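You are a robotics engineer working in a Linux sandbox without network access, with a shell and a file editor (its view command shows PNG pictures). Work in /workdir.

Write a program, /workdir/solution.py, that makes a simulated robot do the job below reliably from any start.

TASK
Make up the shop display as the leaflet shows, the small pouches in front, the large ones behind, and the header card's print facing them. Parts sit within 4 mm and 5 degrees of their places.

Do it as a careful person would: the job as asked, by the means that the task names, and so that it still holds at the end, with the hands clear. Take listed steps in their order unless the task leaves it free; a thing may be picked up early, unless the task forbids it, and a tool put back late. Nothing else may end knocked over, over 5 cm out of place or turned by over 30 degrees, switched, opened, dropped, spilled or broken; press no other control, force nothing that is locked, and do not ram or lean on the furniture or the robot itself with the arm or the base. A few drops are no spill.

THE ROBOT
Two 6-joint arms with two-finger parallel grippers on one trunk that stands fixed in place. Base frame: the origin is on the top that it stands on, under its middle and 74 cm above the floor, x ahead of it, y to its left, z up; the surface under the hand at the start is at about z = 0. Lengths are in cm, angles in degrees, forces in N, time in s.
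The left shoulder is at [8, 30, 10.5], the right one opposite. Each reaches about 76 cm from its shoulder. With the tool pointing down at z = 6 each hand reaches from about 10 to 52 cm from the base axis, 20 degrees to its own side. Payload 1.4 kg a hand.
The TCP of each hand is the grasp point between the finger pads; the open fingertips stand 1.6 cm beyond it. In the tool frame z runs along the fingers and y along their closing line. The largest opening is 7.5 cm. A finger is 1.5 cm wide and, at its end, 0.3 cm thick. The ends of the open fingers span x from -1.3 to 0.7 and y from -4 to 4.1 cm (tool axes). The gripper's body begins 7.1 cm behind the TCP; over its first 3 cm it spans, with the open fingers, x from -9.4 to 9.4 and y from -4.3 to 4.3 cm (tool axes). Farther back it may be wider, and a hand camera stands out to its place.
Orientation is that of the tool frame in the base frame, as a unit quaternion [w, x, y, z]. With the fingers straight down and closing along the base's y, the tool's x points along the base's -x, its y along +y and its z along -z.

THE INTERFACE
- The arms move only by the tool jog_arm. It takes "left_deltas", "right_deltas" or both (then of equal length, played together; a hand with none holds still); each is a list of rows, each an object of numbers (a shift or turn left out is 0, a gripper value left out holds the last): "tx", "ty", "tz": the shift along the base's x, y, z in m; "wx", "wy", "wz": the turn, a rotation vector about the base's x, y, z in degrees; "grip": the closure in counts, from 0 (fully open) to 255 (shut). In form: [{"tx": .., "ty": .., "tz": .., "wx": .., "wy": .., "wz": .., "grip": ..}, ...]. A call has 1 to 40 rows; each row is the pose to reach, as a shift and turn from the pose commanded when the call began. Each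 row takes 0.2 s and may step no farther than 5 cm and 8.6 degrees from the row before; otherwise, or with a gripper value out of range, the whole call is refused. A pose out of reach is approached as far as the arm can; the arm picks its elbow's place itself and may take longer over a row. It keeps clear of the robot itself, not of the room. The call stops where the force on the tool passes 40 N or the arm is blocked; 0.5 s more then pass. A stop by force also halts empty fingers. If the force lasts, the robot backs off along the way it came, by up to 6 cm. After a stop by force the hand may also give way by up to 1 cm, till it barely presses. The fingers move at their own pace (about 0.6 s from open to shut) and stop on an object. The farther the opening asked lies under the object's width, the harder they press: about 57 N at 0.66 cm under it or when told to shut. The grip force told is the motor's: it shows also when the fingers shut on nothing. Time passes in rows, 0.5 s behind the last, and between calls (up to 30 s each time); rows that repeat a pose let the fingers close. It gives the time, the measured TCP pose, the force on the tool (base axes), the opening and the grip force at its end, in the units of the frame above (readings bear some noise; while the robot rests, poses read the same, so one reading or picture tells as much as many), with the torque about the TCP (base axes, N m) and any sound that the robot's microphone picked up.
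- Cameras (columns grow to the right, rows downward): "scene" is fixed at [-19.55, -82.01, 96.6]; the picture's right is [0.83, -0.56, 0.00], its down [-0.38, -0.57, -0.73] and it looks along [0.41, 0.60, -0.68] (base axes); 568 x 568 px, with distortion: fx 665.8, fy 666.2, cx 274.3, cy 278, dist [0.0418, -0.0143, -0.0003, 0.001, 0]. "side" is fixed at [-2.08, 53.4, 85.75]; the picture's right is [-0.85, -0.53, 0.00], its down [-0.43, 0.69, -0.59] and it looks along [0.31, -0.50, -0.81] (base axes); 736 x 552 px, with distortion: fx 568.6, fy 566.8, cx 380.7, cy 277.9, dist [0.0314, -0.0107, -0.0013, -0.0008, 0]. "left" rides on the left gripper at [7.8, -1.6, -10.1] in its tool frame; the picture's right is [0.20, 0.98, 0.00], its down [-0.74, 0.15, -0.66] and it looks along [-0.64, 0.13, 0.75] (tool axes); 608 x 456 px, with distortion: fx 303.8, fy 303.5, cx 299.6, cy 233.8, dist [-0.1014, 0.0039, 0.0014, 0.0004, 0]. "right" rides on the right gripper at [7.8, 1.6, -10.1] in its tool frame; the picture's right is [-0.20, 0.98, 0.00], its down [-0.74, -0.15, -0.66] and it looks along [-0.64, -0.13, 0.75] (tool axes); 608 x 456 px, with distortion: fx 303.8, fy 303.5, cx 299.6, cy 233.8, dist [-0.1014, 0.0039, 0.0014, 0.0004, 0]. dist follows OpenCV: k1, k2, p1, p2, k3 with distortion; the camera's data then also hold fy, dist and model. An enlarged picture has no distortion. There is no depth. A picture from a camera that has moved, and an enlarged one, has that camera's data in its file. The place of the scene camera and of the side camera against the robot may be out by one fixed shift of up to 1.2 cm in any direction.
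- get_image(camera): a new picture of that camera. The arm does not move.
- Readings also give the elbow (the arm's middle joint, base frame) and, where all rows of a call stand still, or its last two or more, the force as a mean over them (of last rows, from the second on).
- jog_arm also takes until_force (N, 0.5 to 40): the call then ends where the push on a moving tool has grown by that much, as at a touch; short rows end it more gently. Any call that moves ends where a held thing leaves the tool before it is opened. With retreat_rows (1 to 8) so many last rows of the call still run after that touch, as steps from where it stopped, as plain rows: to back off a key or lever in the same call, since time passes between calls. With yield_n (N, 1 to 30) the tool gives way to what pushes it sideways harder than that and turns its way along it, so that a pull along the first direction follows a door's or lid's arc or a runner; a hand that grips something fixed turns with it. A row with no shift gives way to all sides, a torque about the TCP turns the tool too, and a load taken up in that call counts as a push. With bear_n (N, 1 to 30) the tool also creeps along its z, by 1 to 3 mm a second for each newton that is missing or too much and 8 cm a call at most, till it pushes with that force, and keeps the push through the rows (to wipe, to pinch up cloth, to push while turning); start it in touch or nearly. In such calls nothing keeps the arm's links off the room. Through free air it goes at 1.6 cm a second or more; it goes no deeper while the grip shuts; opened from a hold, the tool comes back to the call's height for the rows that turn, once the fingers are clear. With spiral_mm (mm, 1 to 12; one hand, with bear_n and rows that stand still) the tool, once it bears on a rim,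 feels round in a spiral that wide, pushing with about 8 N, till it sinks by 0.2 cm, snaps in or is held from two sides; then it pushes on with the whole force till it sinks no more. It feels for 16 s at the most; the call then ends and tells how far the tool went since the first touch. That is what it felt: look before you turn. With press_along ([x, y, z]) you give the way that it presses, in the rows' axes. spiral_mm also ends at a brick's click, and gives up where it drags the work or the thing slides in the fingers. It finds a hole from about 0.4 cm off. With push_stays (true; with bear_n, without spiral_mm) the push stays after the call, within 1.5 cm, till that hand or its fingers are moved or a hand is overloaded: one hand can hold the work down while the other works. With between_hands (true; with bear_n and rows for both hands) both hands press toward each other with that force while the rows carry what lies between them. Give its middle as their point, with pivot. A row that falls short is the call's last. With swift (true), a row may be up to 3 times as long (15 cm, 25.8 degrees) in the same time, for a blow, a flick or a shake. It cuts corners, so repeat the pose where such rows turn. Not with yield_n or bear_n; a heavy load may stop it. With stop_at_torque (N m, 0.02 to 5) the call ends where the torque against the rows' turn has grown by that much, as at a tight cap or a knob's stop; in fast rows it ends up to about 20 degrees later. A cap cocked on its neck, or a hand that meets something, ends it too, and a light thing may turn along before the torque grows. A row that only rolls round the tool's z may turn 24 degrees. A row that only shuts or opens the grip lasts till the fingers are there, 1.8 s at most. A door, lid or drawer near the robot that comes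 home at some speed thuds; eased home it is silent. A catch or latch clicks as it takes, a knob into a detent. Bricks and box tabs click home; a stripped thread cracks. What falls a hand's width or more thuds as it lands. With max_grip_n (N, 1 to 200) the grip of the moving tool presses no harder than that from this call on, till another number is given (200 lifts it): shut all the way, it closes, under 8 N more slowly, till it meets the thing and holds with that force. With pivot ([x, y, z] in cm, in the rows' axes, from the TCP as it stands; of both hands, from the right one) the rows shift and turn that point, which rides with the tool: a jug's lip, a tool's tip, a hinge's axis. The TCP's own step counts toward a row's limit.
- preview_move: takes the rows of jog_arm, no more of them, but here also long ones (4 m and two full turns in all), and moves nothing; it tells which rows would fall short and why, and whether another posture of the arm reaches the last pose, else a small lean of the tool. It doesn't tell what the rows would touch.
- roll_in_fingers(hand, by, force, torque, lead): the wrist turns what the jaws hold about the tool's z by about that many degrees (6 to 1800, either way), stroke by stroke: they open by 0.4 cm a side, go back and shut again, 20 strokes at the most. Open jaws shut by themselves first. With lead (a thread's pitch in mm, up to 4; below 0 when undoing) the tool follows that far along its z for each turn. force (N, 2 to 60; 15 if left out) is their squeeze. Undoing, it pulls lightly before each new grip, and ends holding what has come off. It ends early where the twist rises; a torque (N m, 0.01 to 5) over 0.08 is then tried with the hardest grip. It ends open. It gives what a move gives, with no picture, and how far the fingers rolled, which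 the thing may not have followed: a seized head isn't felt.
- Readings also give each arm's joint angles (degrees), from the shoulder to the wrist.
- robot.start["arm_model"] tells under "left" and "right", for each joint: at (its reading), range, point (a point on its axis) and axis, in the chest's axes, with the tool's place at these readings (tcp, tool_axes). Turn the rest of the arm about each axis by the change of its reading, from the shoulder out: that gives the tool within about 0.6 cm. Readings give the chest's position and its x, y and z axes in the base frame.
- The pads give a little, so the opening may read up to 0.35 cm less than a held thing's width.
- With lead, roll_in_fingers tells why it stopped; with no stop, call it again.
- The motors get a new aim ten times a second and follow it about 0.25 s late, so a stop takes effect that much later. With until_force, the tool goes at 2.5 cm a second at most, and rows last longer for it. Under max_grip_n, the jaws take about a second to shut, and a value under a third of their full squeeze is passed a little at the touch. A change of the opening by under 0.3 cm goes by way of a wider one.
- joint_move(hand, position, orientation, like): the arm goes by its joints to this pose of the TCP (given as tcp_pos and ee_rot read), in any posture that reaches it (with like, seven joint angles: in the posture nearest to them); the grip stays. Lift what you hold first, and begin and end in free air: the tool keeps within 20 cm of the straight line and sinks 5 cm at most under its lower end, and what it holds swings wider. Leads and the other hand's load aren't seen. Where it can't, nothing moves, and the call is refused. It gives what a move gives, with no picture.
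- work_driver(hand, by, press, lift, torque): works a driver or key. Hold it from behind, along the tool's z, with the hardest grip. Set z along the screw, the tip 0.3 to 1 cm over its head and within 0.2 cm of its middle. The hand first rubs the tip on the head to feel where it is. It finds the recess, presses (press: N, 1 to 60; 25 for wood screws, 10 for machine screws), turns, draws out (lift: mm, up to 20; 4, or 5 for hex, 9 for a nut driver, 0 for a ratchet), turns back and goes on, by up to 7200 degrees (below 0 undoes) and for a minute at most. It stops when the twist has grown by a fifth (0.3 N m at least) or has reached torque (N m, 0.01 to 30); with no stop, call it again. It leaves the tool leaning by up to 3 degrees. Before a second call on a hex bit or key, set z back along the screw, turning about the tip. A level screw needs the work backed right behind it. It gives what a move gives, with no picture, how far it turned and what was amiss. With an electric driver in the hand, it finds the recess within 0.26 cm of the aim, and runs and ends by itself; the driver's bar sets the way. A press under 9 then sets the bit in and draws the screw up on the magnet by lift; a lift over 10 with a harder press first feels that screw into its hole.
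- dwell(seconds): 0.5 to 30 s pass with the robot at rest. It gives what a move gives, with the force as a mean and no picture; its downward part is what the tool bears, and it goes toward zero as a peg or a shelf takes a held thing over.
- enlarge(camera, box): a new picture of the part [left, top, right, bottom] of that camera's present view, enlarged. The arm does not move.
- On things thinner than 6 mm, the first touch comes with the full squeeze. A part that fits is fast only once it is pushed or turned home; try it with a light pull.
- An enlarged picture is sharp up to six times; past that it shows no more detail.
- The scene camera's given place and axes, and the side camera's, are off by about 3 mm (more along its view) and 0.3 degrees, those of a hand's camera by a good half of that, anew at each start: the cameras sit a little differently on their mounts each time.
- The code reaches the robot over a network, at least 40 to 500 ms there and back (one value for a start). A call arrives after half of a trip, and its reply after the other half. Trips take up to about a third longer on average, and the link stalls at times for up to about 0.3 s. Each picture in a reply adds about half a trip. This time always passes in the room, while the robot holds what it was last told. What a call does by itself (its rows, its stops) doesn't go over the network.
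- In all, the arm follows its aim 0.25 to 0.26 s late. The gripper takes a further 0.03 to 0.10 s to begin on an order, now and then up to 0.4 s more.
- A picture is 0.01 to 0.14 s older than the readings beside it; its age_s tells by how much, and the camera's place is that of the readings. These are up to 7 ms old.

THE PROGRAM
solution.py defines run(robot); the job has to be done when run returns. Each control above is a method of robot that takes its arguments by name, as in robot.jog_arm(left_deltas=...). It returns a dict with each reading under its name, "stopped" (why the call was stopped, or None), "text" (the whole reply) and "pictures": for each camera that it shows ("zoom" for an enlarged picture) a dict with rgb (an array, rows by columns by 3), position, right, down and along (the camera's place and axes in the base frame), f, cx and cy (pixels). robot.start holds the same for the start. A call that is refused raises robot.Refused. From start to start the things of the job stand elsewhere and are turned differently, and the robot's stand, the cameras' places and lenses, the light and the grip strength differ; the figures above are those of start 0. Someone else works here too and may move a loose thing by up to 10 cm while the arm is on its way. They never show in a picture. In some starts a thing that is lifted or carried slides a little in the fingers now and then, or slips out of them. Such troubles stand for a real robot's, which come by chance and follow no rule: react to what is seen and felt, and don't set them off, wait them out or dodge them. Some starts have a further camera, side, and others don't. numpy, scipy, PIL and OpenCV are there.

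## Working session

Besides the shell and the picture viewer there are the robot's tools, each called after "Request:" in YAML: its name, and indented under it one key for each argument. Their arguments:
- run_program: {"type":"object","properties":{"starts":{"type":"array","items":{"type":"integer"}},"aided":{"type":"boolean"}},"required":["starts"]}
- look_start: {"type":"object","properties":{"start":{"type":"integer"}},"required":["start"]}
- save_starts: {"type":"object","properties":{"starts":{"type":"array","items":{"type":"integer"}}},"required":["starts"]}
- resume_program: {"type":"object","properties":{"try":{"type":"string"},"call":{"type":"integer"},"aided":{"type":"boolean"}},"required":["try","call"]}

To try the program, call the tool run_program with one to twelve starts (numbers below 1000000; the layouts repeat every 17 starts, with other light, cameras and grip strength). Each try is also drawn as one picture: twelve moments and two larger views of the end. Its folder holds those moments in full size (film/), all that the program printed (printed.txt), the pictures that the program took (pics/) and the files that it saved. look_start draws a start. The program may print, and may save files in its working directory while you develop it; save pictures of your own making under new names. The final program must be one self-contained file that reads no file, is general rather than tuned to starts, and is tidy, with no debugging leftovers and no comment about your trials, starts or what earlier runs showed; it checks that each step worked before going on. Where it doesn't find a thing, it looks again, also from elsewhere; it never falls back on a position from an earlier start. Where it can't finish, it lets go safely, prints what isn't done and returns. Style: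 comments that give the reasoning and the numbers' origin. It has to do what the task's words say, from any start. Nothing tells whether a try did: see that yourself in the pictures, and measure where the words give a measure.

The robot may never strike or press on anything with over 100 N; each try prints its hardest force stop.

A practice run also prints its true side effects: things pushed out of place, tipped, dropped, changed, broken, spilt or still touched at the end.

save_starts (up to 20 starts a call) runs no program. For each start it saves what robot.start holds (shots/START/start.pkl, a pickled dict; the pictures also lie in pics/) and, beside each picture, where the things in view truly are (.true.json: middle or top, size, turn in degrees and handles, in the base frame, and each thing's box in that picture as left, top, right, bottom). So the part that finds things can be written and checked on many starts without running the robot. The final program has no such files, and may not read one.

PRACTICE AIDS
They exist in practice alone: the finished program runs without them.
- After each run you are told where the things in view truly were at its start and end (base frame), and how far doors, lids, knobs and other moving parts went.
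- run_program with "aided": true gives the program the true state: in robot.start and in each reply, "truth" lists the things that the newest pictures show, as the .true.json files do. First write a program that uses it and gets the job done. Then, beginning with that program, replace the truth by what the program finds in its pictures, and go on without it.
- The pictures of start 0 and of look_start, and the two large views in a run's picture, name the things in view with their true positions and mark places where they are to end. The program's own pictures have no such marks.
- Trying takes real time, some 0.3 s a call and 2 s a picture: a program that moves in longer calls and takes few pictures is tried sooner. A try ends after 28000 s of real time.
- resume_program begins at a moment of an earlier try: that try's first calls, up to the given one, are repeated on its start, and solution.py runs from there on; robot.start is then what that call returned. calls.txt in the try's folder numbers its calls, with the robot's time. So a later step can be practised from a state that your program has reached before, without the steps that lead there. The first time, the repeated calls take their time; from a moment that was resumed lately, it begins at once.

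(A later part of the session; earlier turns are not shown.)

```bash
cd /workdir && cat src/c_vision.py
```

```text
# ------------------------------------------------------------- fitting models to pictures

TONE_WEIGHT = np.array([1.0, 2.0, 2.0])


def tones(rgb):
    """Log brightness, warmth and greenness; the 30 keeps dark grain from reading as colour."""
    total = rgb.sum(-1) + 30
    red, green, blue = rgb[..., 0], rgb[..., 1], rgb[..., 2]
    return np.stack([np.log(total), (red - blue) / total, (green - (red + blue) / 2) / total], -1)


def picture_pose(picture):
    u, _, vt = np.linalg.svd(np.array([picture["right"], picture["down"], picture["along"]], float).T)
    return pose(u @ vt, picture["position"])


class View:
    """A picture, its camera's pose T, and the pixels that the robot itself covers."""

    def __init__(self, picture, T=None):
        self.rgb, self.lens, self.clutter = picture["rgb"], None, np.False_
        self.height, self.width = self.rgb.shape[:2]
        self.focal = np.array([picture["f"], picture.get("fy", picture["f"])], float)
        self.centre = np.array([picture["cx"], picture["cy"]], float)
        self.dist = np.array(picture.get("dist", np.zeros(5)), float)
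        self.T = picture_pose(picture) if T is None else T
        self.smooth = cv2.GaussianBlur(self.rgb.astype(np.float32), (0, 0), 0.7)
        self.covered = np.zeros((self.height, self.width), np.uint8)

    @property
    def eye(self):
        return self.T[:3, 3]

    def project(self, points):
        """Pixels and depths."""
        Q = (points - self.eye) @ self.T[:3, :3]
        x, y = Q[..., 0] / np.maximum(Q[..., 2], 0.5), Q[..., 1] / np.maximum(Q[..., 2], 0.5)
        k1, k2, p1, p2, _ = self.dist
        r2 = np.minimum(x * x + y * y, 2.5)
        gain = 1 + k1 * r2 + k2 * r2 * r2
        bent = np.stack([x * gain + 2 * p1 * x * y + p2 * (r2 + 2 * x * x),
                         y * gain + 2 * p2 * x * y + p1 * (r2 + 2 * y * y)], -1)
        return bent * self.focal + self.centre, Q[..., 2]

    def slack(self, points):
        """Pixels that an edge there may be out by: one, and 0.6 mm for the error of the models."""
        return np.hypot(1, 0.06 * self.focal[0] / np.maximum(norm(points - self.eye), 6))

    def rays(self, pixels):
        xy = cv2.undistortPoints(((pixels - self.centre) / self.focal).reshape(-1, 1, 2), np.eye(3), self.dist)
        return unit(np.c_[xy[:, 0], np.ones(len(xy))] @ self.T[:3, :3].T)

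    def lookup(self, image, pixels):
        column = np.clip(np.rint(pixels[..., 0]), 0, self.width - 1).astype(int)
        return image[np.clip(np.rint(pixels[..., 1]), 0, self.height - 1).astype(int), column]

    def shows(self, points, border=4):
        """The points' pixels, and whether they are in the picture and not covered."""
        pixels, depth = self.project(points)
        inside = (pixels > border).all(-1) & (pixels < np.array([self.width, self.height]) - 1 - border).all(-1)
        return pixels, inside & (depth > 2) & (self.lookup(self.covered, pixels) == 0)

    def cover_spheres(self, centres, radii):
        around = np.linspace(0, 2 * np.pi, 12, endpoint=False)[:, None]
        for centre, radius in zip(centres, radii):
            sight = unit(centre - self.eye)
            a = unit(np.cross(sight, self.T[:3, 1]))
            self.cover_hull(centre + radius * (np.cos(around) * a + np.sin(around) * np.cross(sight, a)))

    def cover_hull(self, points):
        pixels, depth = self.project(points)
        if depth.min() > 1:
            cv2.fillConvexPoly(self.covered, cv2.convexHull(np.rint(pixels).astype(np.int32)), 1)

    def cover_gripper(self, tool, opening, pad=0.2):
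        """The camera's own fingers and body, as convex pieces with a margin for the mount."""
        # Finger sections: z, x from, x to, thickness.
        sections = [(1.6, -0.65, 0.65, 0.27), (-1.3, -3.0, 0.7, 0.65), (-6.8, -8.5, 0.7, 2.7), (-8.5, -10, 0.7, 2.7)]
        for side, pair in itertools.product((-1, 1), zip(sections, sections[1:])):
            self.cover_hull(apply(tool, [(x, side * (opening / 2 + y), z + pad) for z, a, b, thick in pair
                                         for x in (a - pad, b + pad) for y in (-pad, thick + pad)]))
        self.cover_hull(apply(tool, list(itertools.product((-6, 1), (-4.6, 4.6), (-6.2, -10.5)))))


class Edges:
    """Points along the visible edges of some things, each with the direction across it in the
    picture and the change of tone that is expected in that direction. Offsets across an edge are
    counted in steps of its slack."""

    def __init__(self, view, targets, others=(), gap=5):
        lines = np.concatenate([apply(T, solid.lines(apply(inv(T), view.eye))) for solid, T in targets])
        along = lines[:, 1] - lines[:, 0]
        ends = view.project(lines)[0]
        length = (np.minimum(norm(ends[:, 1] - ends[:, 0]), norm(along) * view.focal[0] / 6)
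                  / view.slack(lines.mean(1)))
        count = np.minimum(length / gap + (np.arange(len(lines)) * 0.618) % 1, 300).astype(int)
        line = np.repeat(np.arange(len(lines)), count)
        share = (np.arange(len(line)) - np.repeat(np.cumsum(count) - count, count) + 0.5) / count[line]
        points = lines[line, 0] + along[line] * share[:, None]
        keep = np.unique(np.rint(points / 0.03).astype(int) @ (1, 1 << 16, 1 << 32), return_index=True)[1]
        keep = keep[view.shows(points[keep])[1]]
        points, along = points[keep], unit(along[line[keep]])

        # An edge shows where the rays just to either side of it meet different surfaces.
        reach, sight = norm(points - view.eye), unit(points - view.eye)
        across = unit(np.cross(sight, along))
        (near_a, mat_a, normal_a), (near_b, mat_b, normal_b) = (
            cast([*targets, *others], view.eye, unit(points + side * 0.012 * across - view.eye)) for side in (-1, 1))
        change = LOOK[mat_b] - LOOK[mat_a]
        # Faces that look up are lighter; wood is lighter or darker than the table by the light.
        change[:, 0] += 0.45 * (normal_b[:, 2] - normal_a[:, 2]) - 0.2 * (norm(normal_b) - norm(normal_a))
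        change[(mat_a != mat_b) & (np.minimum(mat_a, mat_b) <= WOOD)
               & ~np.isin(np.maximum(mat_a, mat_b), (WHITE, NAVY, PAPER)), 0] = 0
        change *= TONE_WEIGHT
        with np.errstate(invalid="ignore"):
            # A hollow corner only darkens softly, so it can't be placed.
            hollow = ((np.abs(near_a - near_b) < 0.35) & (mat_a == mat_b)
                      & (((normal_b - normal_a) * across).sum(1) < 0))
        keep = ((np.abs(np.minimum(near_a, near_b) - reach) < 0.35) & ~hollow & (norm(change) > 0.15)
                & (mat_a != UNKNOWN) & (mat_b != UNKNOWN))
        self.view, self.points, self.change = view, points[keep], unit(change[keep])
        self.pixels = view.project(self.points)[0]
        self.along = unit(view.project(self.points + 0.02 * along[keep])[0] - self.pixels)
        sideways = view.project(self.points + 0.02 * across[keep])[0] - self.pixels
        self.slack = view.slack(self.points)[:, None]
        self.across = unit(sideways - (sideways * self.along).sum(1)[:, None] * self.along) * self.slack

    def __len__(self):
        return len(self.points)

    def move(self, M):
        self.points = apply(M, self.points)
        self.pixels = self.view.project(self.points)[0]

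    def jacobian(self, centre):
        """Steps across each edge for a unit of each part of a twist about centre."""
        return np.stack([((self.view.project(apply(twist(x, centre), self.points))[0] - self.pixels)
                          * self.across).sum(1) * 1e3 for x in 1e-3 * np.eye(6)], 1) / self.slack ** 2

    def profiles(self, reach, rows=slice(None)):
        """Offsets across the edges in half steps, and at each the change of tone in the expected
        direction and the plain contrast."""
        offsets, rgb = np.arange(-reach - 1, reach + 1.01, 0.5), 0
        for aside in (-1.5, 0, 1.5):
            at = ((self.pixels[rows] + aside * self.along[rows])[:, None]
                  + self.across[rows, None] * offsets[:, None]).astype(np.float32)
            rgb = rgb + cv2.remap(self.view.smooth, at, None, cv2.INTER_LINEAR, borderMode=cv2.BORDER_REPLICATE) / 3
        tone = tones(rgb) * TONE_WEIGHT
        strength = ((tone[:, 4:] - tone[:, :-4]) * self.change[rows, None]).sum(2)
        strength *= self.view.lookup(self.view.covered, at[:, 2:-2]) == 0
        return offsets[2:-2], strength.astype(np.float32), norm(rgb[:, 3:-1] - rgb[:, 1:-3])

    def match(self, reach):
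        """Offset of the best fitting edge in the picture within reach, and whether there is one."""
        offsets, strength, contrast = self.profiles(reach)
        peak = (strength >= cv2.dilate(strength, np.ones((1, 5)))) & (strength > 0.035)
        peak[:, [0, 1, -2, -1]] = False
        score = peak * np.minimum(strength, 0.2) * np.exp(-0.5 * (offsets / (0.6 * reach)) ** 2)
        row, k = np.arange(len(self)), np.clip(score.argmax(1), 3, len(offsets) - 4)
        k += contrast[row[:, None], k[:, None] + np.arange(-2, 3)].argmax(1) - 2
        a, b, c = (contrast[row, k + i] for i in (-1, 0, 1))
        return offsets[k] + 0.5 * np.clip((a - c) / np.minimum(2 * (a - 2 * b + c), -1e-6), -0.5, 0.5), score.max(1) > 0


def rough_twist(edge_sets, centre, covariance):
    """Search the prior for the twist that lays the most edge points on edges of the pictures:
    random tries, then ever finer ones round the best."""
    root = np.linalg.cholesky(covariance)
    rows = slice(None, None, 1 + sum(map(len, edge_sets)) // 350)
    J = np.concatenate([edges.jacobian(centre)[rows] @ root for edges in edge_sets]).astype(np.float32)
    scatter = np.percentile(norm(J), 70)
    reach = int(np.clip(3 * scatter, 6, 120))
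    strength = np.concatenate([edges.profiles(reach, rows)[1] for edges in edge_sets])
    peak = (strength > 0.042) & (strength >= cv2.dilate(strength, np.ones((1, 5))))
    index, width = np.arange(peak.shape[1]), peak.shape[1]
    before = index - np.maximum.accumulate(np.where(peak, index, -999), 1)
    after = np.minimum.accumulate(np.where(peak, index, 999)[:, ::-1], 1)[:, ::-1] - index
    to_peak = np.minimum(before, after) / 2
    tries, step, tolerance = np.vstack([np.zeros(6), RNG.normal(size=(4000, 6))]), 0.5, max(scatter / 4, 1.2)
    while True:
        table = np.exp(-0.5 * (to_peak / tolerance) ** 2)
        table -= table.mean(1, keepdims=True)
        table[:, [0, -1]] = 0
        column = np.clip(2 * (tries.astype(np.float32) @ J.T + reach) + 0.5, 0, width - 1).astype(int)
        score = table.ravel()[column + np.arange(len(J)) * width].mean(1) - 0.002 * (tries ** 2).sum(1)
        best = tries[np.argsort(-score)[:60]]
        if tolerance <= 1.2 and step < 0.1:
            return root @ best[0]
        tolerance, step = max(tolerance * 0.75, 1.2), step * 0.72
        shape = np.linalg.cholesky(np.linalg.inv(2 * J.T @ J / len(J) / tolerance ** 2 + np.eye(6) / max(step, 0.15) ** 2))
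        tries = np.vstack([best, np.repeat(best, 25, 0) + RNG.normal(size=(1500, 6)) @ shape.T])


class Fit:
    """The rigid move M of the targets that lays their edges on those in the views, given a prior
    covariance about centre. count edge points agree to a step; share is their part of all, and
    worst their part of those that tell the level direction which fits least."""

    def __init__(self, views, targets, others, centre, covariance, search=True):
        def sample(x):
            sets = [Edges(view, moved(twist(x, centre), targets), others) for view in views]
            return [edges for edges in sets if len(edges) > 3]

        self.M, self.centre, self.information = np.eye(4), centre, np.zeros((6, 6))
        self.covariance, self.count, self.share, self.worst, self.expected = covariance, 0, 0.0, 0.0, 0
        x, prior = np.zeros(6), np.linalg.inv(covariance)
        edge_sets = sample(x)
        if search and edge_sets:
            x = rough_twist(edge_sets, centre, covariance)
            edge_sets = sample(x)
        for reach in (6, 5, 4, 3, 3):
            if reach == 4:
                edge_sets = sample(x)
            if not edge_sets:
                return
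            offsets, found = (np.concatenate(part) for part in zip(*[edges.match(reach) for edges in edge_sets]))
            J = np.concatenate([edges.jacobian(centre + x[:3]) for edges in edge_sets])
            dx = np.zeros(6)
            for _ in range(6):
                # Neighbouring points err alike, so each counts as if it were good to 2.5 steps.
                weight = found / (1 + ((offsets - J @ dx) / (0.25 * reach)) ** 2) ** 2 / 6
                information = J.T @ (J * weight[:, None])
                dx = np.linalg.solve(information + prior, J.T @ (weight * offsets) - prior @ x)
            for edges in edge_sets:
                edges.move(twist(dx, centre + x[:3]))
            x = np.r_[x[:3] + dx[:3], rotvec(rot(dx[3:]) @ rot(x[3:]))]
        self.x, self.M, self.information = x, twist(x, centre), information
        self.covariance = np.linalg.inv(information + prior)
        agree = found & (np.abs(offsets - J @ dx) < 1)
        self.expected, self.count, self.share = len(found), int(agree.sum()), agree.mean()
        J = unit(J[:, :2])
        self.worst = np.linalg.eigvals(np.linalg.solve(J.T @ J + 4 * np.eye(2), J[agree].T @ J[agree] + 2 * np.eye(2))).real.min()

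    @property
    def good(self):
        """Fits that hold have shares of 0.55 to 0.95, those that miss mostly under 0.45."""
        return self.share > 0.5 and self.count > 20

    @property
    def firm(self):
        """A box that has slid along its sides still fits half of its edges."""
        return self.good and self.worst > 0.45
```

```bash
cd /workdir && cat src/d_find.py
```

```text
# --------------------------------------------------------- searching the whole table top

def likelihoods():
    """Log chance of each colour class in a picture (columns) for each true material (rows)."""
    table = np.full((INK + 1, UNKNOWN + 1), 0.015)
    for material, chances in {
            TABLE: {TABLE: 0.7, WHITE: 0.17, WOOD: 0.04}, ROOM: {TABLE: 0.25, WHITE: 0.6, WOOD: 0.15},
            WOOD: {WOOD: 0.8, TABLE: 0.06, WHITE: 0.03}, WHITE: {WHITE: 0.4, TABLE: 0.5, WOOD: 0.06},
            PAPER: {WHITE: 0.75, TABLE: 0.12, WOOD: 0.1}, INK: {WOOD: 0.75, WHITE: 0.15, TABLE: 0.1},
            NAVY: {NAVY: 0.5, BLUE: 0.3, TABLE: 0.08, WHITE: 0.06},
            **{c: {c: 0.85, TABLE: 0.04, WHITE: 0.02, WOOD: 0.02} for c in COLOURS}}.items():
        table[material, list(chances)] = list(chances.values())
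    table[BLUE, NAVY], table[:, UNKNOWN] = 0.1, 1
    return np.log(table).astype(np.float32)


LIKELIHOOD = likelihoods()
TABLE_TOP = np.array([(x, y, 0.0) for x in range(4, 62, 2) for y in range(-50, 62, 2)])


def balanced(view):
    """Hue, saturation and value, after the grey table has given the white balance."""
    pixels, shown = view.shows(TABLE_TOP)
    samples = view.lookup(view.smooth, pixels[shown]) if shown.sum() > 40 else view.smooth[::8, ::8].reshape(-1, 3)
    saturation = 1 - samples.min(1) / (samples.max(1) + 1)
    samples = samples[saturation <= max(min(np.percentile(saturation, 60), 0.22), np.percentile(saturation, 10))]
    grey = np.median(samples[samples.sum(1) >= np.percentile(samples.sum(1), 20)], 0)
    return cv2.split(cv2.cvtColor(view.smooth / grey.astype(np.float32), cv2.COLOR_RGB2HSV))


def colour_classes(view):
    """Each pixel's material by its hue."""
    hue, saturation, value = balanced(view)
    hue = (hue + 30) % 360 - 30
    seen = np.where(value > 1.2, WHITE, TABLE).astype(np.uint8)
    for material, low, high, least in ((WOOD, 20, 48, 0.26), (ORANGE, 7, 23, 0.55), (RED, -15, 7, 0.45),
                                       (GREEN, 70, 130, 0.4), (NAVY, 210, 250, 0.27), (BLUE, 215, 250, 0.62)):
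        seen[(hue > low) & (hue <= high) & (saturation > least) & (value > 0.12)] = material
    return seen


def print_classes(view):
    """WHITE for paper and wall alike, WOOD for anything printed on white."""
    _, saturation, value = balanced(view)
    size = int(view.focal[0] * 10 / norm(view.eye - (55, 15, 10))) | 1
    lightness = cv2.blur(value * (1 - saturation), (size // 10 | 1,) * 2)
    paper = cv2.morphologyEx(lightness, cv2.MORPH_CLOSE, np.ones((size, size), np.uint8))
    return np.where(paper < 1.05, TABLE, np.where(lightness < 0.8 * paper, WOOD, WHITE)).astype(np.uint8)


def skin_of(things, step):
    rows = [(solid.skin(step), T) for solid, T in things]
    return np.vstack([np.c_[apply(T, skin[:, :3]), skin[:, 3:6] @ T[:3, :3].T, skin[:, 6]] for skin, T in rows])


def grid(x, y, step):
    return np.array([(a, b, 0.0) for a in np.arange(x[0], x[1] + 1e-6, step) for b in np.arange(y[0], y[1] + 1e-6, step)])


def around(p, half, step):
    return grid((p[0] - half, p[0] + half), (p[1] - half, p[1] + half), step)


class Survey:
    """Tells how much better the pictures' colours are explained with a thing at some place than
    without it: the gain in log chance, summed over its visible surface in square cm."""

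    CELL = 3

    def __init__(self, views, classify=colour_classes):
        self.views, self.seen = views, [classify(view) for view in views]
        for view, seen in zip(views, self.seen):
            seen[view.covered > 0] = seen[[0, -1]] = seen[:, [0, -1]] = UNKNOWN
        self.rays = [view.rays(np.mgrid[:view.height:self.CELL, :view.width:self.CELL].reshape(2, -1).T[:, ::-1]
                               + (self.CELL - 1) / 2) for view in views]

    def layer(self, things):
        """Distance and material of the things on a coarse raster of each picture."""
        return [cast(things, view.eye, rays)[:2] for view, rays in zip(self.views, self.rays)]

    @staticmethod
    def merge(layers):
        merged = []
        for stack in zip(*layers):
            distance, material = (np.array(part) for part in zip(*stack))
            merged.append((distance.min(0), np.take_along_axis(material, distance.argmin(0)[None], 0)[0]))
        return merged

    def contradictions(self, things):
        """Raster cells of each picture with a colour missing or a pouch's colour in excess; two
        cells, about a centimetre, are allowed for."""
        def near(image, *materials):
            return cv2.dilate(np.isin(image, materials).astype(np.uint8), np.ones((5, 5))) > 0

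        for seen, (_, material) in zip(self.seen, self.layer(things)):
            seen = seen[::self.CELL, ::self.CELL]
            material = material.reshape(seen.shape)
            odd = (material == WOOD) & ~near(seen, WOOD, ORANGE, UNKNOWN)
            for colour in COLOURS:
                alike = {BLUE: NAVY, ORANGE: WOOD}.get(colour, colour)
                odd |= (material == colour) & ~near(seen, colour, alike, UNKNOWN)
                odd |= (seen == colour) & ~near(material, colour, alike, PAPER)
            yield cv2.morphologyEx(odd.astype(np.uint8), cv2.MORPH_OPEN, np.ones((2, 2))) > 0

    def probe(self, skin, places):
        """For a skin shifted to each of the places: what every picture shows at its points."""
        probes = []
        for view, seen in zip(self.views, self.seen):
            points = (places[:, None] + skin[:, :3]).astype(np.float32)
            to_eye = view.eye.astype(np.float32) - points
            distance = np.sqrt(np.einsum("ijk,ijk->ij", to_eye, to_eye))
            area = np.einsum("ijk,jk->ij", to_eye, skin[:, 3:6].astype(np.float32)) / distance
            place, point = np.nonzero(area > 0)
            pixels, depth = view.project(points[place, point])
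            column, row = np.clip(pixels + 0.5, 0, (view.width - 1, view.height - 1)).astype(np.int32).T
            shown = (depth > 3) & (seen[row, column] != UNKNOWN)
            place, point, column, row = place[shown], point[shown], column[shown], row[shown]
            probes.append((place.astype(np.int32), point.astype(np.int16), seen[row, column],
                           row // self.CELL * -(-view.width // self.CELL) + column // self.CELL,
                           distance[place, point], area[place, point]))
        return probes, len(places)

    def gains(self, probe, materials, backdrop):
        probes, count = probe
        total, materials = np.zeros(count), materials.astype(int)
        for (place, point, seen, cell, distance, area), (far, behind) in zip(probes, backdrop):
            gain = LIKELIHOOD[materials[point], seen] - LIKELIHOOD[behind[cell], seen]
            total += np.bincount(place, gain * area * (distance < far[cell] + 0.3), count)
        return total

    def best_poses(self, skin, places, turns, backdrop, count, step):
        """The best few distinct (gain, pose) among the places and turns, each refined."""
        def scores(T, spots):
            turned = np.c_[apply(T, skin[:, :3]), skin[:, 3:6] @ T[:3, :3].T]
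            return self.gains(self.probe(turned, spots), skin[:, 6], backdrop)

        table, found = np.array([scores(T, places) for T in turns]), []
        for _ in range(count):
            k, i = np.unravel_index(table.argmax(), table.shape)
            alike = [norm(rotvec(T @ inv(turns[k]))) < 25 * DEG for T in turns]
            table[np.ix_(alike, norm(places - places[i]) < 2.6 * step)] = -np.inf
            T, place = turns[k], places[i]
            for scale in (1, 0.4):
                spots = around(place, step * scale, step * scale / 2)
                options = [turn(2, angle * scale * DEG) @ T for angle in (-6, -3, 0, 3, 6)]
                local = np.array([scores(option, spots) for option in options])
                k, i = np.unravel_index(local.argmax(), local.shape)
                T, place = options[k], spots[i]
            found.append((local.max(), shift(*place) @ T))
        return sorted(found, key=lambda entry: -entry[0])


def yaws(low, high, step):
    return turn(2, np.arange(low, high, step) * DEG)


def best_fitting(views, poses, things, others, covariance):
    """Of several rough poses of the things, the one whose edges fit best, with the count and
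    share of fitting edge points. Each picture is fitted alone, as each camera errs its own way."""
    results = []
    for T in poses:
        fits = [Fit([view], moved(T, things), others, T[:3, 3], covariance) for view in views]
        best = max(fits, key=lambda fit: 2 * fit.count - fit.expected)
        # With the camera's error, the thing seems above or below the table: follow the line of sight.
        seen, eye = best.M @ T, views[fits.index(best)].eye
        seen[:3, 3] -= (seen[:3, 3] - eye) * seen[2, 3] / (seen[2, 3] - eye[2])
        results.append((sum(max(2.5 * fit.count - fit.expected, 0) for fit in fits), flatten(seen), best))
    return max(results, key=lambda result: result[0])[1:]


ROUGH = spread((1.2, 1.2, 1), (0.5, 0.5, 3))


def find_tray(survey, backdrop, places, contents, others):
    """The tray's outline doesn't tell front from back; the edges of its labels and slot do."""
    rough = survey.best_poses(skin_of(contents, 3), places, yaws(0, 180 if len(contents) == 1 else 360, 12), backdrop, 4, 2)
    poses = [T @ turn(2, flip) for gain, T in rough if gain >= min(0.5 * rough[0][0], rough[0][0]) for flip in (0, np.pi)]
    return best_fitting(survey.views, poses, contents, others, ROUGH)


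def find_rack(survey, backdrop, places, contents, others, guesses):
    rough = survey.best_poses(skin_of(contents, 4), places, yaws(0, 360, 12), backdrop, 3, 2)
    return best_fitting(survey.views, guesses + [T for _, T in rough], contents, others, ROUGH)


def find_leaflet(views, places, others):
    """The wall is as white as the sheet, so it is told by where its title and pictures are."""
    pictures = ([(10, 28.9, 10, 1), (10, 5.2, 3.2, 3.2), (-10, 5, 4.4, 3.4)] + [(y, 22.1, 3.9, 2.3) for y in (15, 5, -5, -15)]
                + [(15, 13.3, 3.9, 2.3), (5, 13.2, 2.8, 2.5), (-5, 13.3, 2.4, 2.5)])
    lean = turn(1, LEAFLET_LEAN)
    rows = [[*apply(lean, (-0.3, y, z)), *apply(lean, (-4, 0, 0)),
             INK if any(abs(y - a) < wide and abs(z - b) < high for a, b, wide, high in pictures) else PAPER]
            for y in np.arange(-19, 20, 2) for z in np.arange(1, 30, 2)]
    survey = Survey(views, print_classes)
    backdrop = [(distance, np.full_like(material, ROOM)) for distance, material in survey.layer(others)]
    return survey.best_poses(np.array(rows), places, yaws(-70, 71, 10), backdrop, 5, 2.5)[0]


def find_pouches(survey, backdrop, places, solids):
    """Gain and place of each standing pouch. They hide one another, so each in turn is put at its
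    best place among the others, and pouches of one colour are tried in each other's places."""
    skins = [solid.skin(1.3) for solid in solids]
    probes = {}
    for solid, skin in zip(solids, skins):
        if solid.high[2] not in probes:
            probes[solid.high[2]] = survey.probe(skin, places)
    spot, layers, gain = {}, {}, {}

    def best(i, leave_out, near=None):
        rest = [j for j in spot if j not in leave_out]
        behind = survey.merge([backdrop] + [layers[j] for j in rest])

        def pick(spots, probe):
            gains = survey.gains(probe, skins[i][:, 6], behind)
            for j in rest:
                gains[norm(spots - spot[j]) < 2 * POUCH_RADIUS - 0.6] = -np.inf
            return gains.max(), spots[gains.argmax()]

        if near is None:
            near = pick(places, probes[solids[i].high[2]])[1]
        spots = around(near, 1.8, 0.3)
        return pick(spots, survey.probe(skins[i], spots))

    def put(i, found):
        gain[i], spot[i] = found
        layers[i] = survey.layer([(solids[i], shift(*spot[i]))])

    order = sorted(range(len(solids)), key=lambda i: -solids[i].high[2])
    for _ in range(4):
        before = dict(spot)
        for i in order:
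            put(i, best(i, [i]))
        for i, j in itertools.combinations(order, 2):
            if solids[i].materials[0] == solids[j].materials[0]:
                kept, swapped = ([best(i, [i, j], spot[a]), best(j, [i, j], spot[b])] for a, b in ((i, j), (j, i)))
                if swapped[0][0] + swapped[1][0] > kept[0][0] + kept[1][0]:
                    put(i, swapped[0])
                    put(j, swapped[1])
        if before and all(norm(before[i] - spot[i]) < 0.7 for i in order):
            break
    return [(gain[i], spot[i]) for i in range(len(solids))]
```

```bash
cd /workdir && cat src/e_plan.py src/f_arm.py
```

```text
# ------------------------------------------------------------------------ keeping clear

def chain(link, a, b, radius, count):
    return [(link, *p, radius) for p in np.linspace(a, b, count)]


# The arm as spheres (link, x, y, z, radius), sized from pictures of it; link 6 is the tool.
ARM_SPHERES = np.array(
    chain(1, (0, 0, 8), (0, 0, 22), 3.8, 5)
    + chain(2, (0, -2, 0), (0, 2, 0), 3.8, 2) + chain(2, (5, -2, 6), (5, 2, 6), 3.5, 2)
    + chain(2, (9, 0, 6), (24.5, 0, 6), 3.6, 5)
    + chain(3, (4, 0, 4), (7.4, 0, 0), 3.2, 2)
    + [(3, 7.4 + 1.6 * np.cos(a), 1.6 * np.sin(a), z, 1.6) for a in np.arange(6) * np.pi / 3 for z in (5.5, 8.2)]
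    + chain(6, (-4.4, 0, -11.5), (-4.4, 0, -16.6), 3.1, 3)
    + [(6, x, y, z, 1.1) for x in np.linspace(-8.5, -0.4, 6) for y in (-3.2, 3.2) for z in (-7.9, -9.3)]
    + [(6, x, y, -8.6, 1.4) for x in (-8.3, -0.6) for y in (-1.1, 1.1)])
# One finger, measured from its pad's face: wedge-shaped, straight on the camera's side.
FINGER_SPHERES = np.array(
    [(0, 0.1, 1.25, 0.35), (0.3, 0.2, 0.3, 0.35), (-0.9, 0.2, 0.3, 0.35), (0.2, 0.25, -1.0, 0.45),
     (-2.0, 0.25, -1.0, 0.45), (0.1, 0.5, -2.5, 0.65), (-3.2, 0.5, -2.5, 0.65), (-1.5, 0.5, -2.5, 0.65),
     (-0.1, 0.8, -4.2, 0.9), (-4.6, 0.8, -4.2, 0.9), (-2.3, 0.8, -4.2, 0.9),
     (-0.5, 1.3, -6.2, 1.3), (-3.2, 1.3, -6.2, 1.3), (-6.0, 1.3, -6.2, 1.3), (-8.7, 1.3, -6.9, 1.3)])
FULL_OPENING = 7.5


def spheres_of(hand, opening=FULL_OPENING, load=()):
    """All spheres of an arm; load holds (x, y, z, radius) rows in the tool frame."""
    side = -1 if hand == "left" else 1
    camera = chain(6, (0.5, 0.6 * side, -11.5), (6, 1.4 * side, -11.3), 0.9, 4) + [(6, 8.5, 1.8 * side, -11.2, 1.9)]
    fingers = [(6, x, s * (y + opening / 2), z, r) for x, y, z, r in FINGER_SPHERES for s in (-1, 1)]
    return np.vstack([ARM_SPHERES, camera, fingers] + [(6, *row) for row in load])


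def spheres_in(solid):
    """Rows of (x, y, z, radius) that stand for a carried pouch or card."""
    if isinstance(solid, Round):
        return np.array([(0, 0, z, POUCH_RADIUS) for z in np.linspace(1.5, solid.high[2] - 2, 4)])
    xs, zs = (np.linspace(solid.low[i] + 0.3, solid.high[i] - 0.3, int((solid.high - solid.low)[i] / 2) + 2) for i in (0, 2))
    return np.array([(x, 0, z, 0.4) for i, x in enumerate(xs) for j, z in enumerate(zs)
                     if x in xs[[0, -1]] or z in zs[[0, -1]] or i % 2 + j % 2 == 0])


def place_spheres(frames, spheres):
    frames = frames[..., spheres[:, 0].astype(int), :3, :]
    return (frames[..., :3] @ spheres[:, 1:4, None])[..., 0] + frames[..., 3]


class Obstacles:
    """The table, boxes (pose, low corner, high corner) and rods (end, end, radius). Where things
    may stand that aren't known yet, the hand has to stay over the height floor."""

    def __init__(self, boxes, rods, floor=0.0):
        frames = np.array([inv(T @ shift(*np.add(low, high) / 2)) for T, low, high in boxes])
        self.axes = frames[:, :3, :3].transpose(2, 1, 0).reshape(3, -1).astype(np.float32)
        self.origin = frames[:, :3, 3].T.ravel().astype(np.float32)
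        self.half = np.array([np.subtract(high, low) / 2 for _, low, high in boxes], np.float32).T
        self.start = np.array([rod[0] for rod in rods], np.float32)
        along = np.array([rod[1] for rod in rods], np.float32) - self.start
        self.length, self.along = norm(along), unit(along)
        self.radius, self.floor = np.array([rod[2] for rod in rods], np.float32), floor

    def distance(self, points):
        P = points.reshape(-1, 3).astype(np.float32)
        out = np.abs(P @ self.axes + self.origin).reshape(len(P), 3, -1) - self.half
        boxes = np.sqrt((np.maximum(out, 0) ** 2).sum(1)) + np.minimum(out.max(1), 0)
        t = P @ self.along.T - (self.start * self.along).sum(1)
        u = np.clip(t, 0, self.length)
        square = (P * P).sum(1)[:, None] - 2 * P @ self.start.T + (self.start ** 2).sum(1) - 2 * t * u + u * u
        rods = np.sqrt(np.maximum(square, 0)) - self.radius
        return np.minimum(P[:, 2], np.minimum(boxes.min(1), rods.min(1))).reshape(points.shape[:-1])


class Planner:
    """Ways through joint space that keep one arm, with its load, clear of the obstacles."""

    def __init__(self, arm, spheres, obstacles):
        self.arm, self.spheres, self.obstacles = arm, spheres, obstacles
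        self.outer = spheres[:, 0] >= 3

    def gaps(self, q):
        """Each sphere's place, and its distance from the obstacles and from its own arm. The robot
        goes by its readings in keeping off itself, and wants 1.3 cm more than it needs at the shoulder."""
        P = place_spheres(links(self.arm.base, q), self.spheres)
        frames, foot = links(self.arm.nominal, q - self.arm.errors[:6]), self.arm.nominal[:3, 3]
        read, own = place_spheres(frames, self.spheres), P[..., 2] - self.obstacles.floor
        shoulder, elbow = frames[..., 1, None, :3, 3], frames[..., 2, None, :3, 3]
        for a, b, radius in ((foot * (1, 1, 0), foot, 5.0), (shoulder, 0.75 * shoulder + 0.25 * elbow, 5.1), (shoulder, elbow, 3.8)):
            u = np.clip(((read - a) * (b - a)).sum(-1) / ((b - a) ** 2).sum(-1), 0, 1)
            own = np.minimum(own, norm(read - a - u[..., None] * (b - a)) - radius - self.arm.shyness)
        return P, np.minimum(self.obstacles.distance(P), np.where(self.outer, own, np.inf)) - self.spheres[:, 4]

    def clearance(self, q):
        return self.gaps(q)[1].min(-1)

    def way(self, start, goal, margin):
        """Corner angles from start to goal, or None. The margin holds but for the ends, where a sphere
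        that is nearer than that has to gain room as it moves away."""
        ends = [self.gaps(q) for q in (start, goal)]

        def clear(q):
            (P, gaps), need = self.gaps(q), margin
            for there, gap in ends:
                need = np.minimum(need, gap - 0.15 + 0.1 * norm(P - there))
            return (gaps >= need).all() and usual_posture(q).all()

        def free(a, b):
            # The weights are each joint's longest lever, so nothing moves over 1.2 cm a step.
            q = np.linspace(a, b, int(norm((b - a) * (55, 55, 42, 32, 28, 16)) / 1.2) + 2)
            return clear(q[4::9] if len(q) > 4 else q) and clear(q)

        if free(start, goal):
            return [start, goal]
        trees = [[[start]], [[goal]]]
        for attempt in range(2000):
            grown, other = trees[attempt % 2], trees[1 - attempt % 2]
            route = grown[RNG.integers(len(grown)) if attempt > 40 else 0]
            # Most ways round lead over things, so new corners lean toward a raised arm.
            step = RNG.normal(size=6) * (0.3, 0.2, 0.2, 0.3, 0.3, 0.5) + (0, -0.25, 0, -0.1, 0, 0)
            q = np.clip(route[-1] + step * RNG.uniform(0.3, 1.15) ** 2, *(self.arm.limits + (4 * DEG, -4 * DEG)).T)
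            if not free(route[-1], q):
                continue
            grown.append(route + [q])
            for rest in sorted(other, key=lambda r: norm(r[-1] - q))[:3]:
                if free(q, rest[-1]):
                    corners = (grown[-1] + rest[::-1])[::1 if attempt % 2 == 0 else -1]
                    short, i = [start], 0
                    while i < len(corners) - 1:
                        i = next(j for j in range(len(corners) - 1, i, -1)
                                 if j == i + 1 or free(corners[i], corners[j]))
                        short.append(corners[i])
                    return short
        return None


def usual_posture(q):
    """Rows give tool poses, and the robot finds the same angles for them only away from the
    stretched elbow and with the wrist ahead of the arm's foot."""
    slope = q[..., 1] + q[..., 2]
    ahead = (SHOULDER + UPPER_ARM * np.sin(q[..., 1]) + FOREARM[0] * np.cos(slope) + FOREARM[1] * np.sin(slope)
             + WRIST * np.cos(slope + q[..., 3]))
    return (ahead > 5) & (q[..., 2] > -66 * DEG)
# ------------------------------------------------------------------------------- the arms

class Arm:
    """An arm with its gripper and camera. Its readings are out by degrees, so it keeps a model of
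    their errors; angles q, the tool's pose and all goals are the true ones by that model."""

    # Spread of the errors: the joints' zeros, the twist of the arm's foot, that of the camera's mount.
    ERRORS = np.r_[np.array([1.2, 1.2, 1.2, 3.5, 2.5, 2.5]) * DEG, 1.8, 1.0, 0.7, np.array([0.5, 1.2, 0.3]) * DEG,
                   [0.25] * 3, [0.2 * DEG] * 3]
    # What the model leaves over: the gears' play and the links' sag.
    REST = spread(0.08, 0.2)

    def __init__(self, robot, hand):
        self.robot, self.hand, self.nominal = robot, hand, ARM_BASE[hand]
        self.note(robot.start)
        self.home, self.command = self.reading, forward(self.nominal, self.reading)
        self.lens = View(robot.start["pictures"][hand])
        self.mount = inv(self.command) @ self.lens.T
        self.lens.cover_gripper(self.command, FULL_OPENING)
        self.lead, self.wanted, self.shyness = np.zeros(6), self.reading, 0.0
        self.sightings, self.calibrated = [], False
        self.calibrate()

    def note(self, reply):
        R = Rotation.from_quat(np.roll(reply[f"{self.hand}_ee_rot"], -1)).as_matrix()
        self.reply, self.opening = reply, reply[f"{self.hand}_opening"]
        self.reading = inverse(self.nominal, pose(R, reply[f"{self.hand}_tcp_pos"]))

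    @property
    def q(self):
        return self.reading + self.errors[:6]

    @property
    def aim(self):
        return self.wanted + self.errors[:6]

    @property
    def pose(self):
        return forward(self.base, self.q)

    def angles(self, T):
        return inverse(self.base, T)

    def room(self, q):
        """Angle left to the nearest joint limit; negative if beyond one or out of reach. The
        elbow's last degrees add little reach, so they count for less."""
        room = np.minimum(q - self.limits[:, 0], self.limits[:, 1] - q).min(-1)
        return np.where(usual_posture(q), np.minimum(room, 0.3 * (q[..., 2] + 62 * DEG)), -1.0)

    # The model of its errors

    def camera(self, reading, errors=None):
        errors = self.errors if errors is None else errors
        base = twist(errors[6:12], self.nominal[:3, 3]) @ self.nominal
        return forward(base, reading + errors[:6]) @ self.mount @ twist(errors[12:], np.zeros(3))

    def sensitivity(self, reading):
        """The camera's twist for one standard deviation of each error."""
        T = self.camera(reading)
        return np.stack([difference(T, self.camera(reading, self.errors + step)) for step in np.diag(self.ERRORS / 100)], 1) * 100

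    def calibrate(self):
        """Fit the errors to the sightings (reading, camera pose, information). Besides, the tool
        is within about a centimetre of its reading in the starting posture."""
        self.errors = np.zeros(len(self.ERRORS))
        for step in range(8):
            J, T = self.sensitivity(self.home), self.camera(self.home)
            lever = (T @ inv(self.mount) - T)[:3, 3]
            J = J[:3] + np.cross(J[3:].T, lever).T
            miss = forward(self.nominal, self.home)[:3, 3] - T[:3, 3] - lever
            A, b = np.eye(len(self.ERRORS)) + J.T @ J, J.T @ miss - self.errors / self.ERRORS
            for reading, T, information in self.sightings:
                J, miss = self.sensitivity(reading), difference(self.camera(reading), T)
                W = np.linalg.solve(np.eye(6) + information @ self.REST, information)
                if step > 2:
                    W = W / (1 + miss @ W @ miss / 20)
                A, b = A + J.T @ W @ J, b + J.T @ W @ miss
            self.errors = self.errors + np.linalg.solve(A, b) * self.ERRORS
        self.doubt = np.linalg.inv(A)
        self.base = twist(self.errors[6:12], self.nominal[:3, 3]) @ self.nominal
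        # The robot keeps its readings within their ranges; the hard stops lie 2 degrees past those.
        self.limits = LIMITS + np.clip(self.errors[:6, None], (-2 * DEG, -np.inf), (np.inf, 2 * DEG))

    # Looking

    def look(self):
        picture = self.robot.get_image(camera=self.hand)["pictures"][self.hand]
        self.reading = inverse(self.nominal, picture_pose(picture) @ inv(self.mount))
        view = View(picture, self.camera(self.reading))
        view.cover_gripper(self.pose, self.opening, 0.2 if self.sightings else 0.4)
        return view

    def preview(self, q):
        """The camera as it would stand at these angles, for telling what it would show."""
        self.lens.T = self.camera(q - self.errors[:6])
        return self.lens

    def looking_at(self, target, nearest, farthest, count=1500):
        """Random reachable angles from which the camera has the target over the fingers."""
        offset = target - self.base[:3, 3]
        tools = pointing(np.arctan2(offset[1], offset[0]) + RNG.normal(size=count) * 50 * DEG,
                         RNG.uniform(-15, 85, count) * DEG, RNG.normal(size=count) * 15 * DEG)
        sight = unit(np.c_[RNG.uniform(-0.2, 0.2, count), RNG.uniform(-0.3, -0.05, count), np.ones(count)])
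        local = apply(self.mount, sight * RNG.uniform(nearest, farthest, (count, 1)))
        tools[:, :3, 3] = target - np.einsum("ijk,ik->ij", tools[:, :3, :3], local)
        q = self.angles(tools)
        return q[(self.room(q) > 8 * DEG) & (np.abs(q[:, 4]) < 60 * DEG)]

    # Moving

    def jog(self, poses, **extra):
        rows = [dict(zip(("tx", "ty", "tz", "wx", "wy", "wz"),
                         (difference(self.command, T) / np.repeat((100, DEG), 3)).tolist()), **extra) for T in poses]
        try:
            self.note(self.robot.jog_arm(**{f"{self.hand}_deltas": rows}))
        except self.robot.Refused as refusal:
            raise Trouble(f"a move was refused: {refusal}") from refusal
        self.command = poses[-1]
        stopped, short = self.reply["stopped"], "out of reach" in self.reply["text"]
        if stopped or short:
            self.shyness += 0.5 * ("would meet" in self.reply["text"])
            self.resume()
            raise Surprise(f"the {self.hand} arm {stopped}") if stopped else Trouble(f"the {self.hand} arm fell short")

    def resume(self):
        """When a call ends early, the commanded pose isn't known; a move to where the tool is sets it."""
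        self.command, self.lead, self.wanted = forward(self.nominal, self.reading), np.zeros(6), self.reading
        position, orientation, like = (list(self.reply[f"{self.hand}_{key}"]) for key in ("tcp_pos", "ee_rot", "joint angles"))
        with suppress(self.robot.Refused):
            self.note(self.robot.joint_move(hand=self.hand, position=position, orientation=orientation, like=like))

    def follow(self, corners, pace=3.6):
        """Go through these angles, at most pace cm a row. The arm is a quarter second late, so
        each sharp corner is held for a row."""
        def commands(q):
            return forward(self.nominal, np.clip(q - self.errors[:6] + self.lead, *LIMITS.T))

        corners, poses = np.array(corners), []
        bends = np.r_[(unit(np.diff(corners[:-1], axis=0)) * unit(np.diff(corners[1:], axis=0))).sum(1) < 0.9, False]
        for a, b, bend in zip(corners, corners[1:], bends):
            fine = commands(np.linspace(a, b, 13))
            steps = np.array([difference(A, B) for A, B in zip(fine, fine[1:])])
            count = int(12 * max(norm(steps[:, :3]).max() / pace, norm(steps[:, 3:]).max() / (1.9 * pace * DEG))) + 1
            poses += [*commands(np.linspace(a, b, count + 1)[1:])] + [fine[-1]] * int(bend)
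        poses[:1] = between(self.command, poses[0], 4.8, 8.3 * DEG)
        # In 22 rows the tool turns by less than half a turn, which a rotation vector can tell.
        for first in range(0, len(poses), 22):
            self.jog(poses[first:first + 22])
        self.wanted = corners[-1] - self.errors[:6]

    def line(self, *goals, pace=1.0):
        """Straight from the last aim through the tool poses."""
        poses = [forward(self.base, self.aim)]
        for goal in goals:
            poses += between(poses[-1], goal, pace * 0.95, pace * 1.8 * DEG)
        q = self.angles(np.array(poses))
        if self.room(q).min() < -1.5 * DEG:
            raise Trouble(f"out of the {self.hand} arm's reach")
        self.follow(q, pace)

    def settle(self, points, tolerance=0.08, tries=4):
        """Friction leaves each joint some tenths of a degree short, so add what is missing to the
        command till these points of the tool frame are where the aim puts them."""
        for _ in range(tries):
            if norm(apply(self.pose, points) - apply(forward(self.base, self.aim), points)).max() < tolerance:
                break
            self.lead = np.clip(self.lead + self.aim - self.q, -1.2 * DEG, 1.2 * DEG)
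            self.follow([self.aim] * 3)

    def relax(self):
        """Command the pose that it is in, so that it stops pressing and won't jump."""
        self.lead = np.zeros(6)
        self.follow([self.q] * 2)

    def grip(self, opening):
        self.jog([self.command] * 3, grip=round(255 * (1 - opening / FULL_OPENING)))

    def column(self, T, height, pivot=(0, 0, 0)):
        """Angles for rising straight up from the tool pose T. Higher up the wrist can't point
        straight down, so the tool tilts outward, about the pivot (tool frame), as far as it must."""
        angles, tilt, centre = [self.angles(T)], 0.0, apply(T, pivot)
        axis = np.cross(unit((centre - self.base[:3, 3]) * (1, 1, 0)), UP)
        for z in np.linspace(0, height, int(height) + 2)[1:]:
            tilts = tilt + np.arange(0, 6, 0.5) * DEG
            q = self.angles(np.array([twist(np.r_[z * UP, axis * angle], centre) @ T for angle in tilts]))
            usable = np.flatnonzero(self.room(q) >= min(self.room(angles[0]), 4 * DEG))
            if not len(usable):
                break
            tilt = tilts[usable[0]]
            angles.append(q[usable[0]])
        return angles
```

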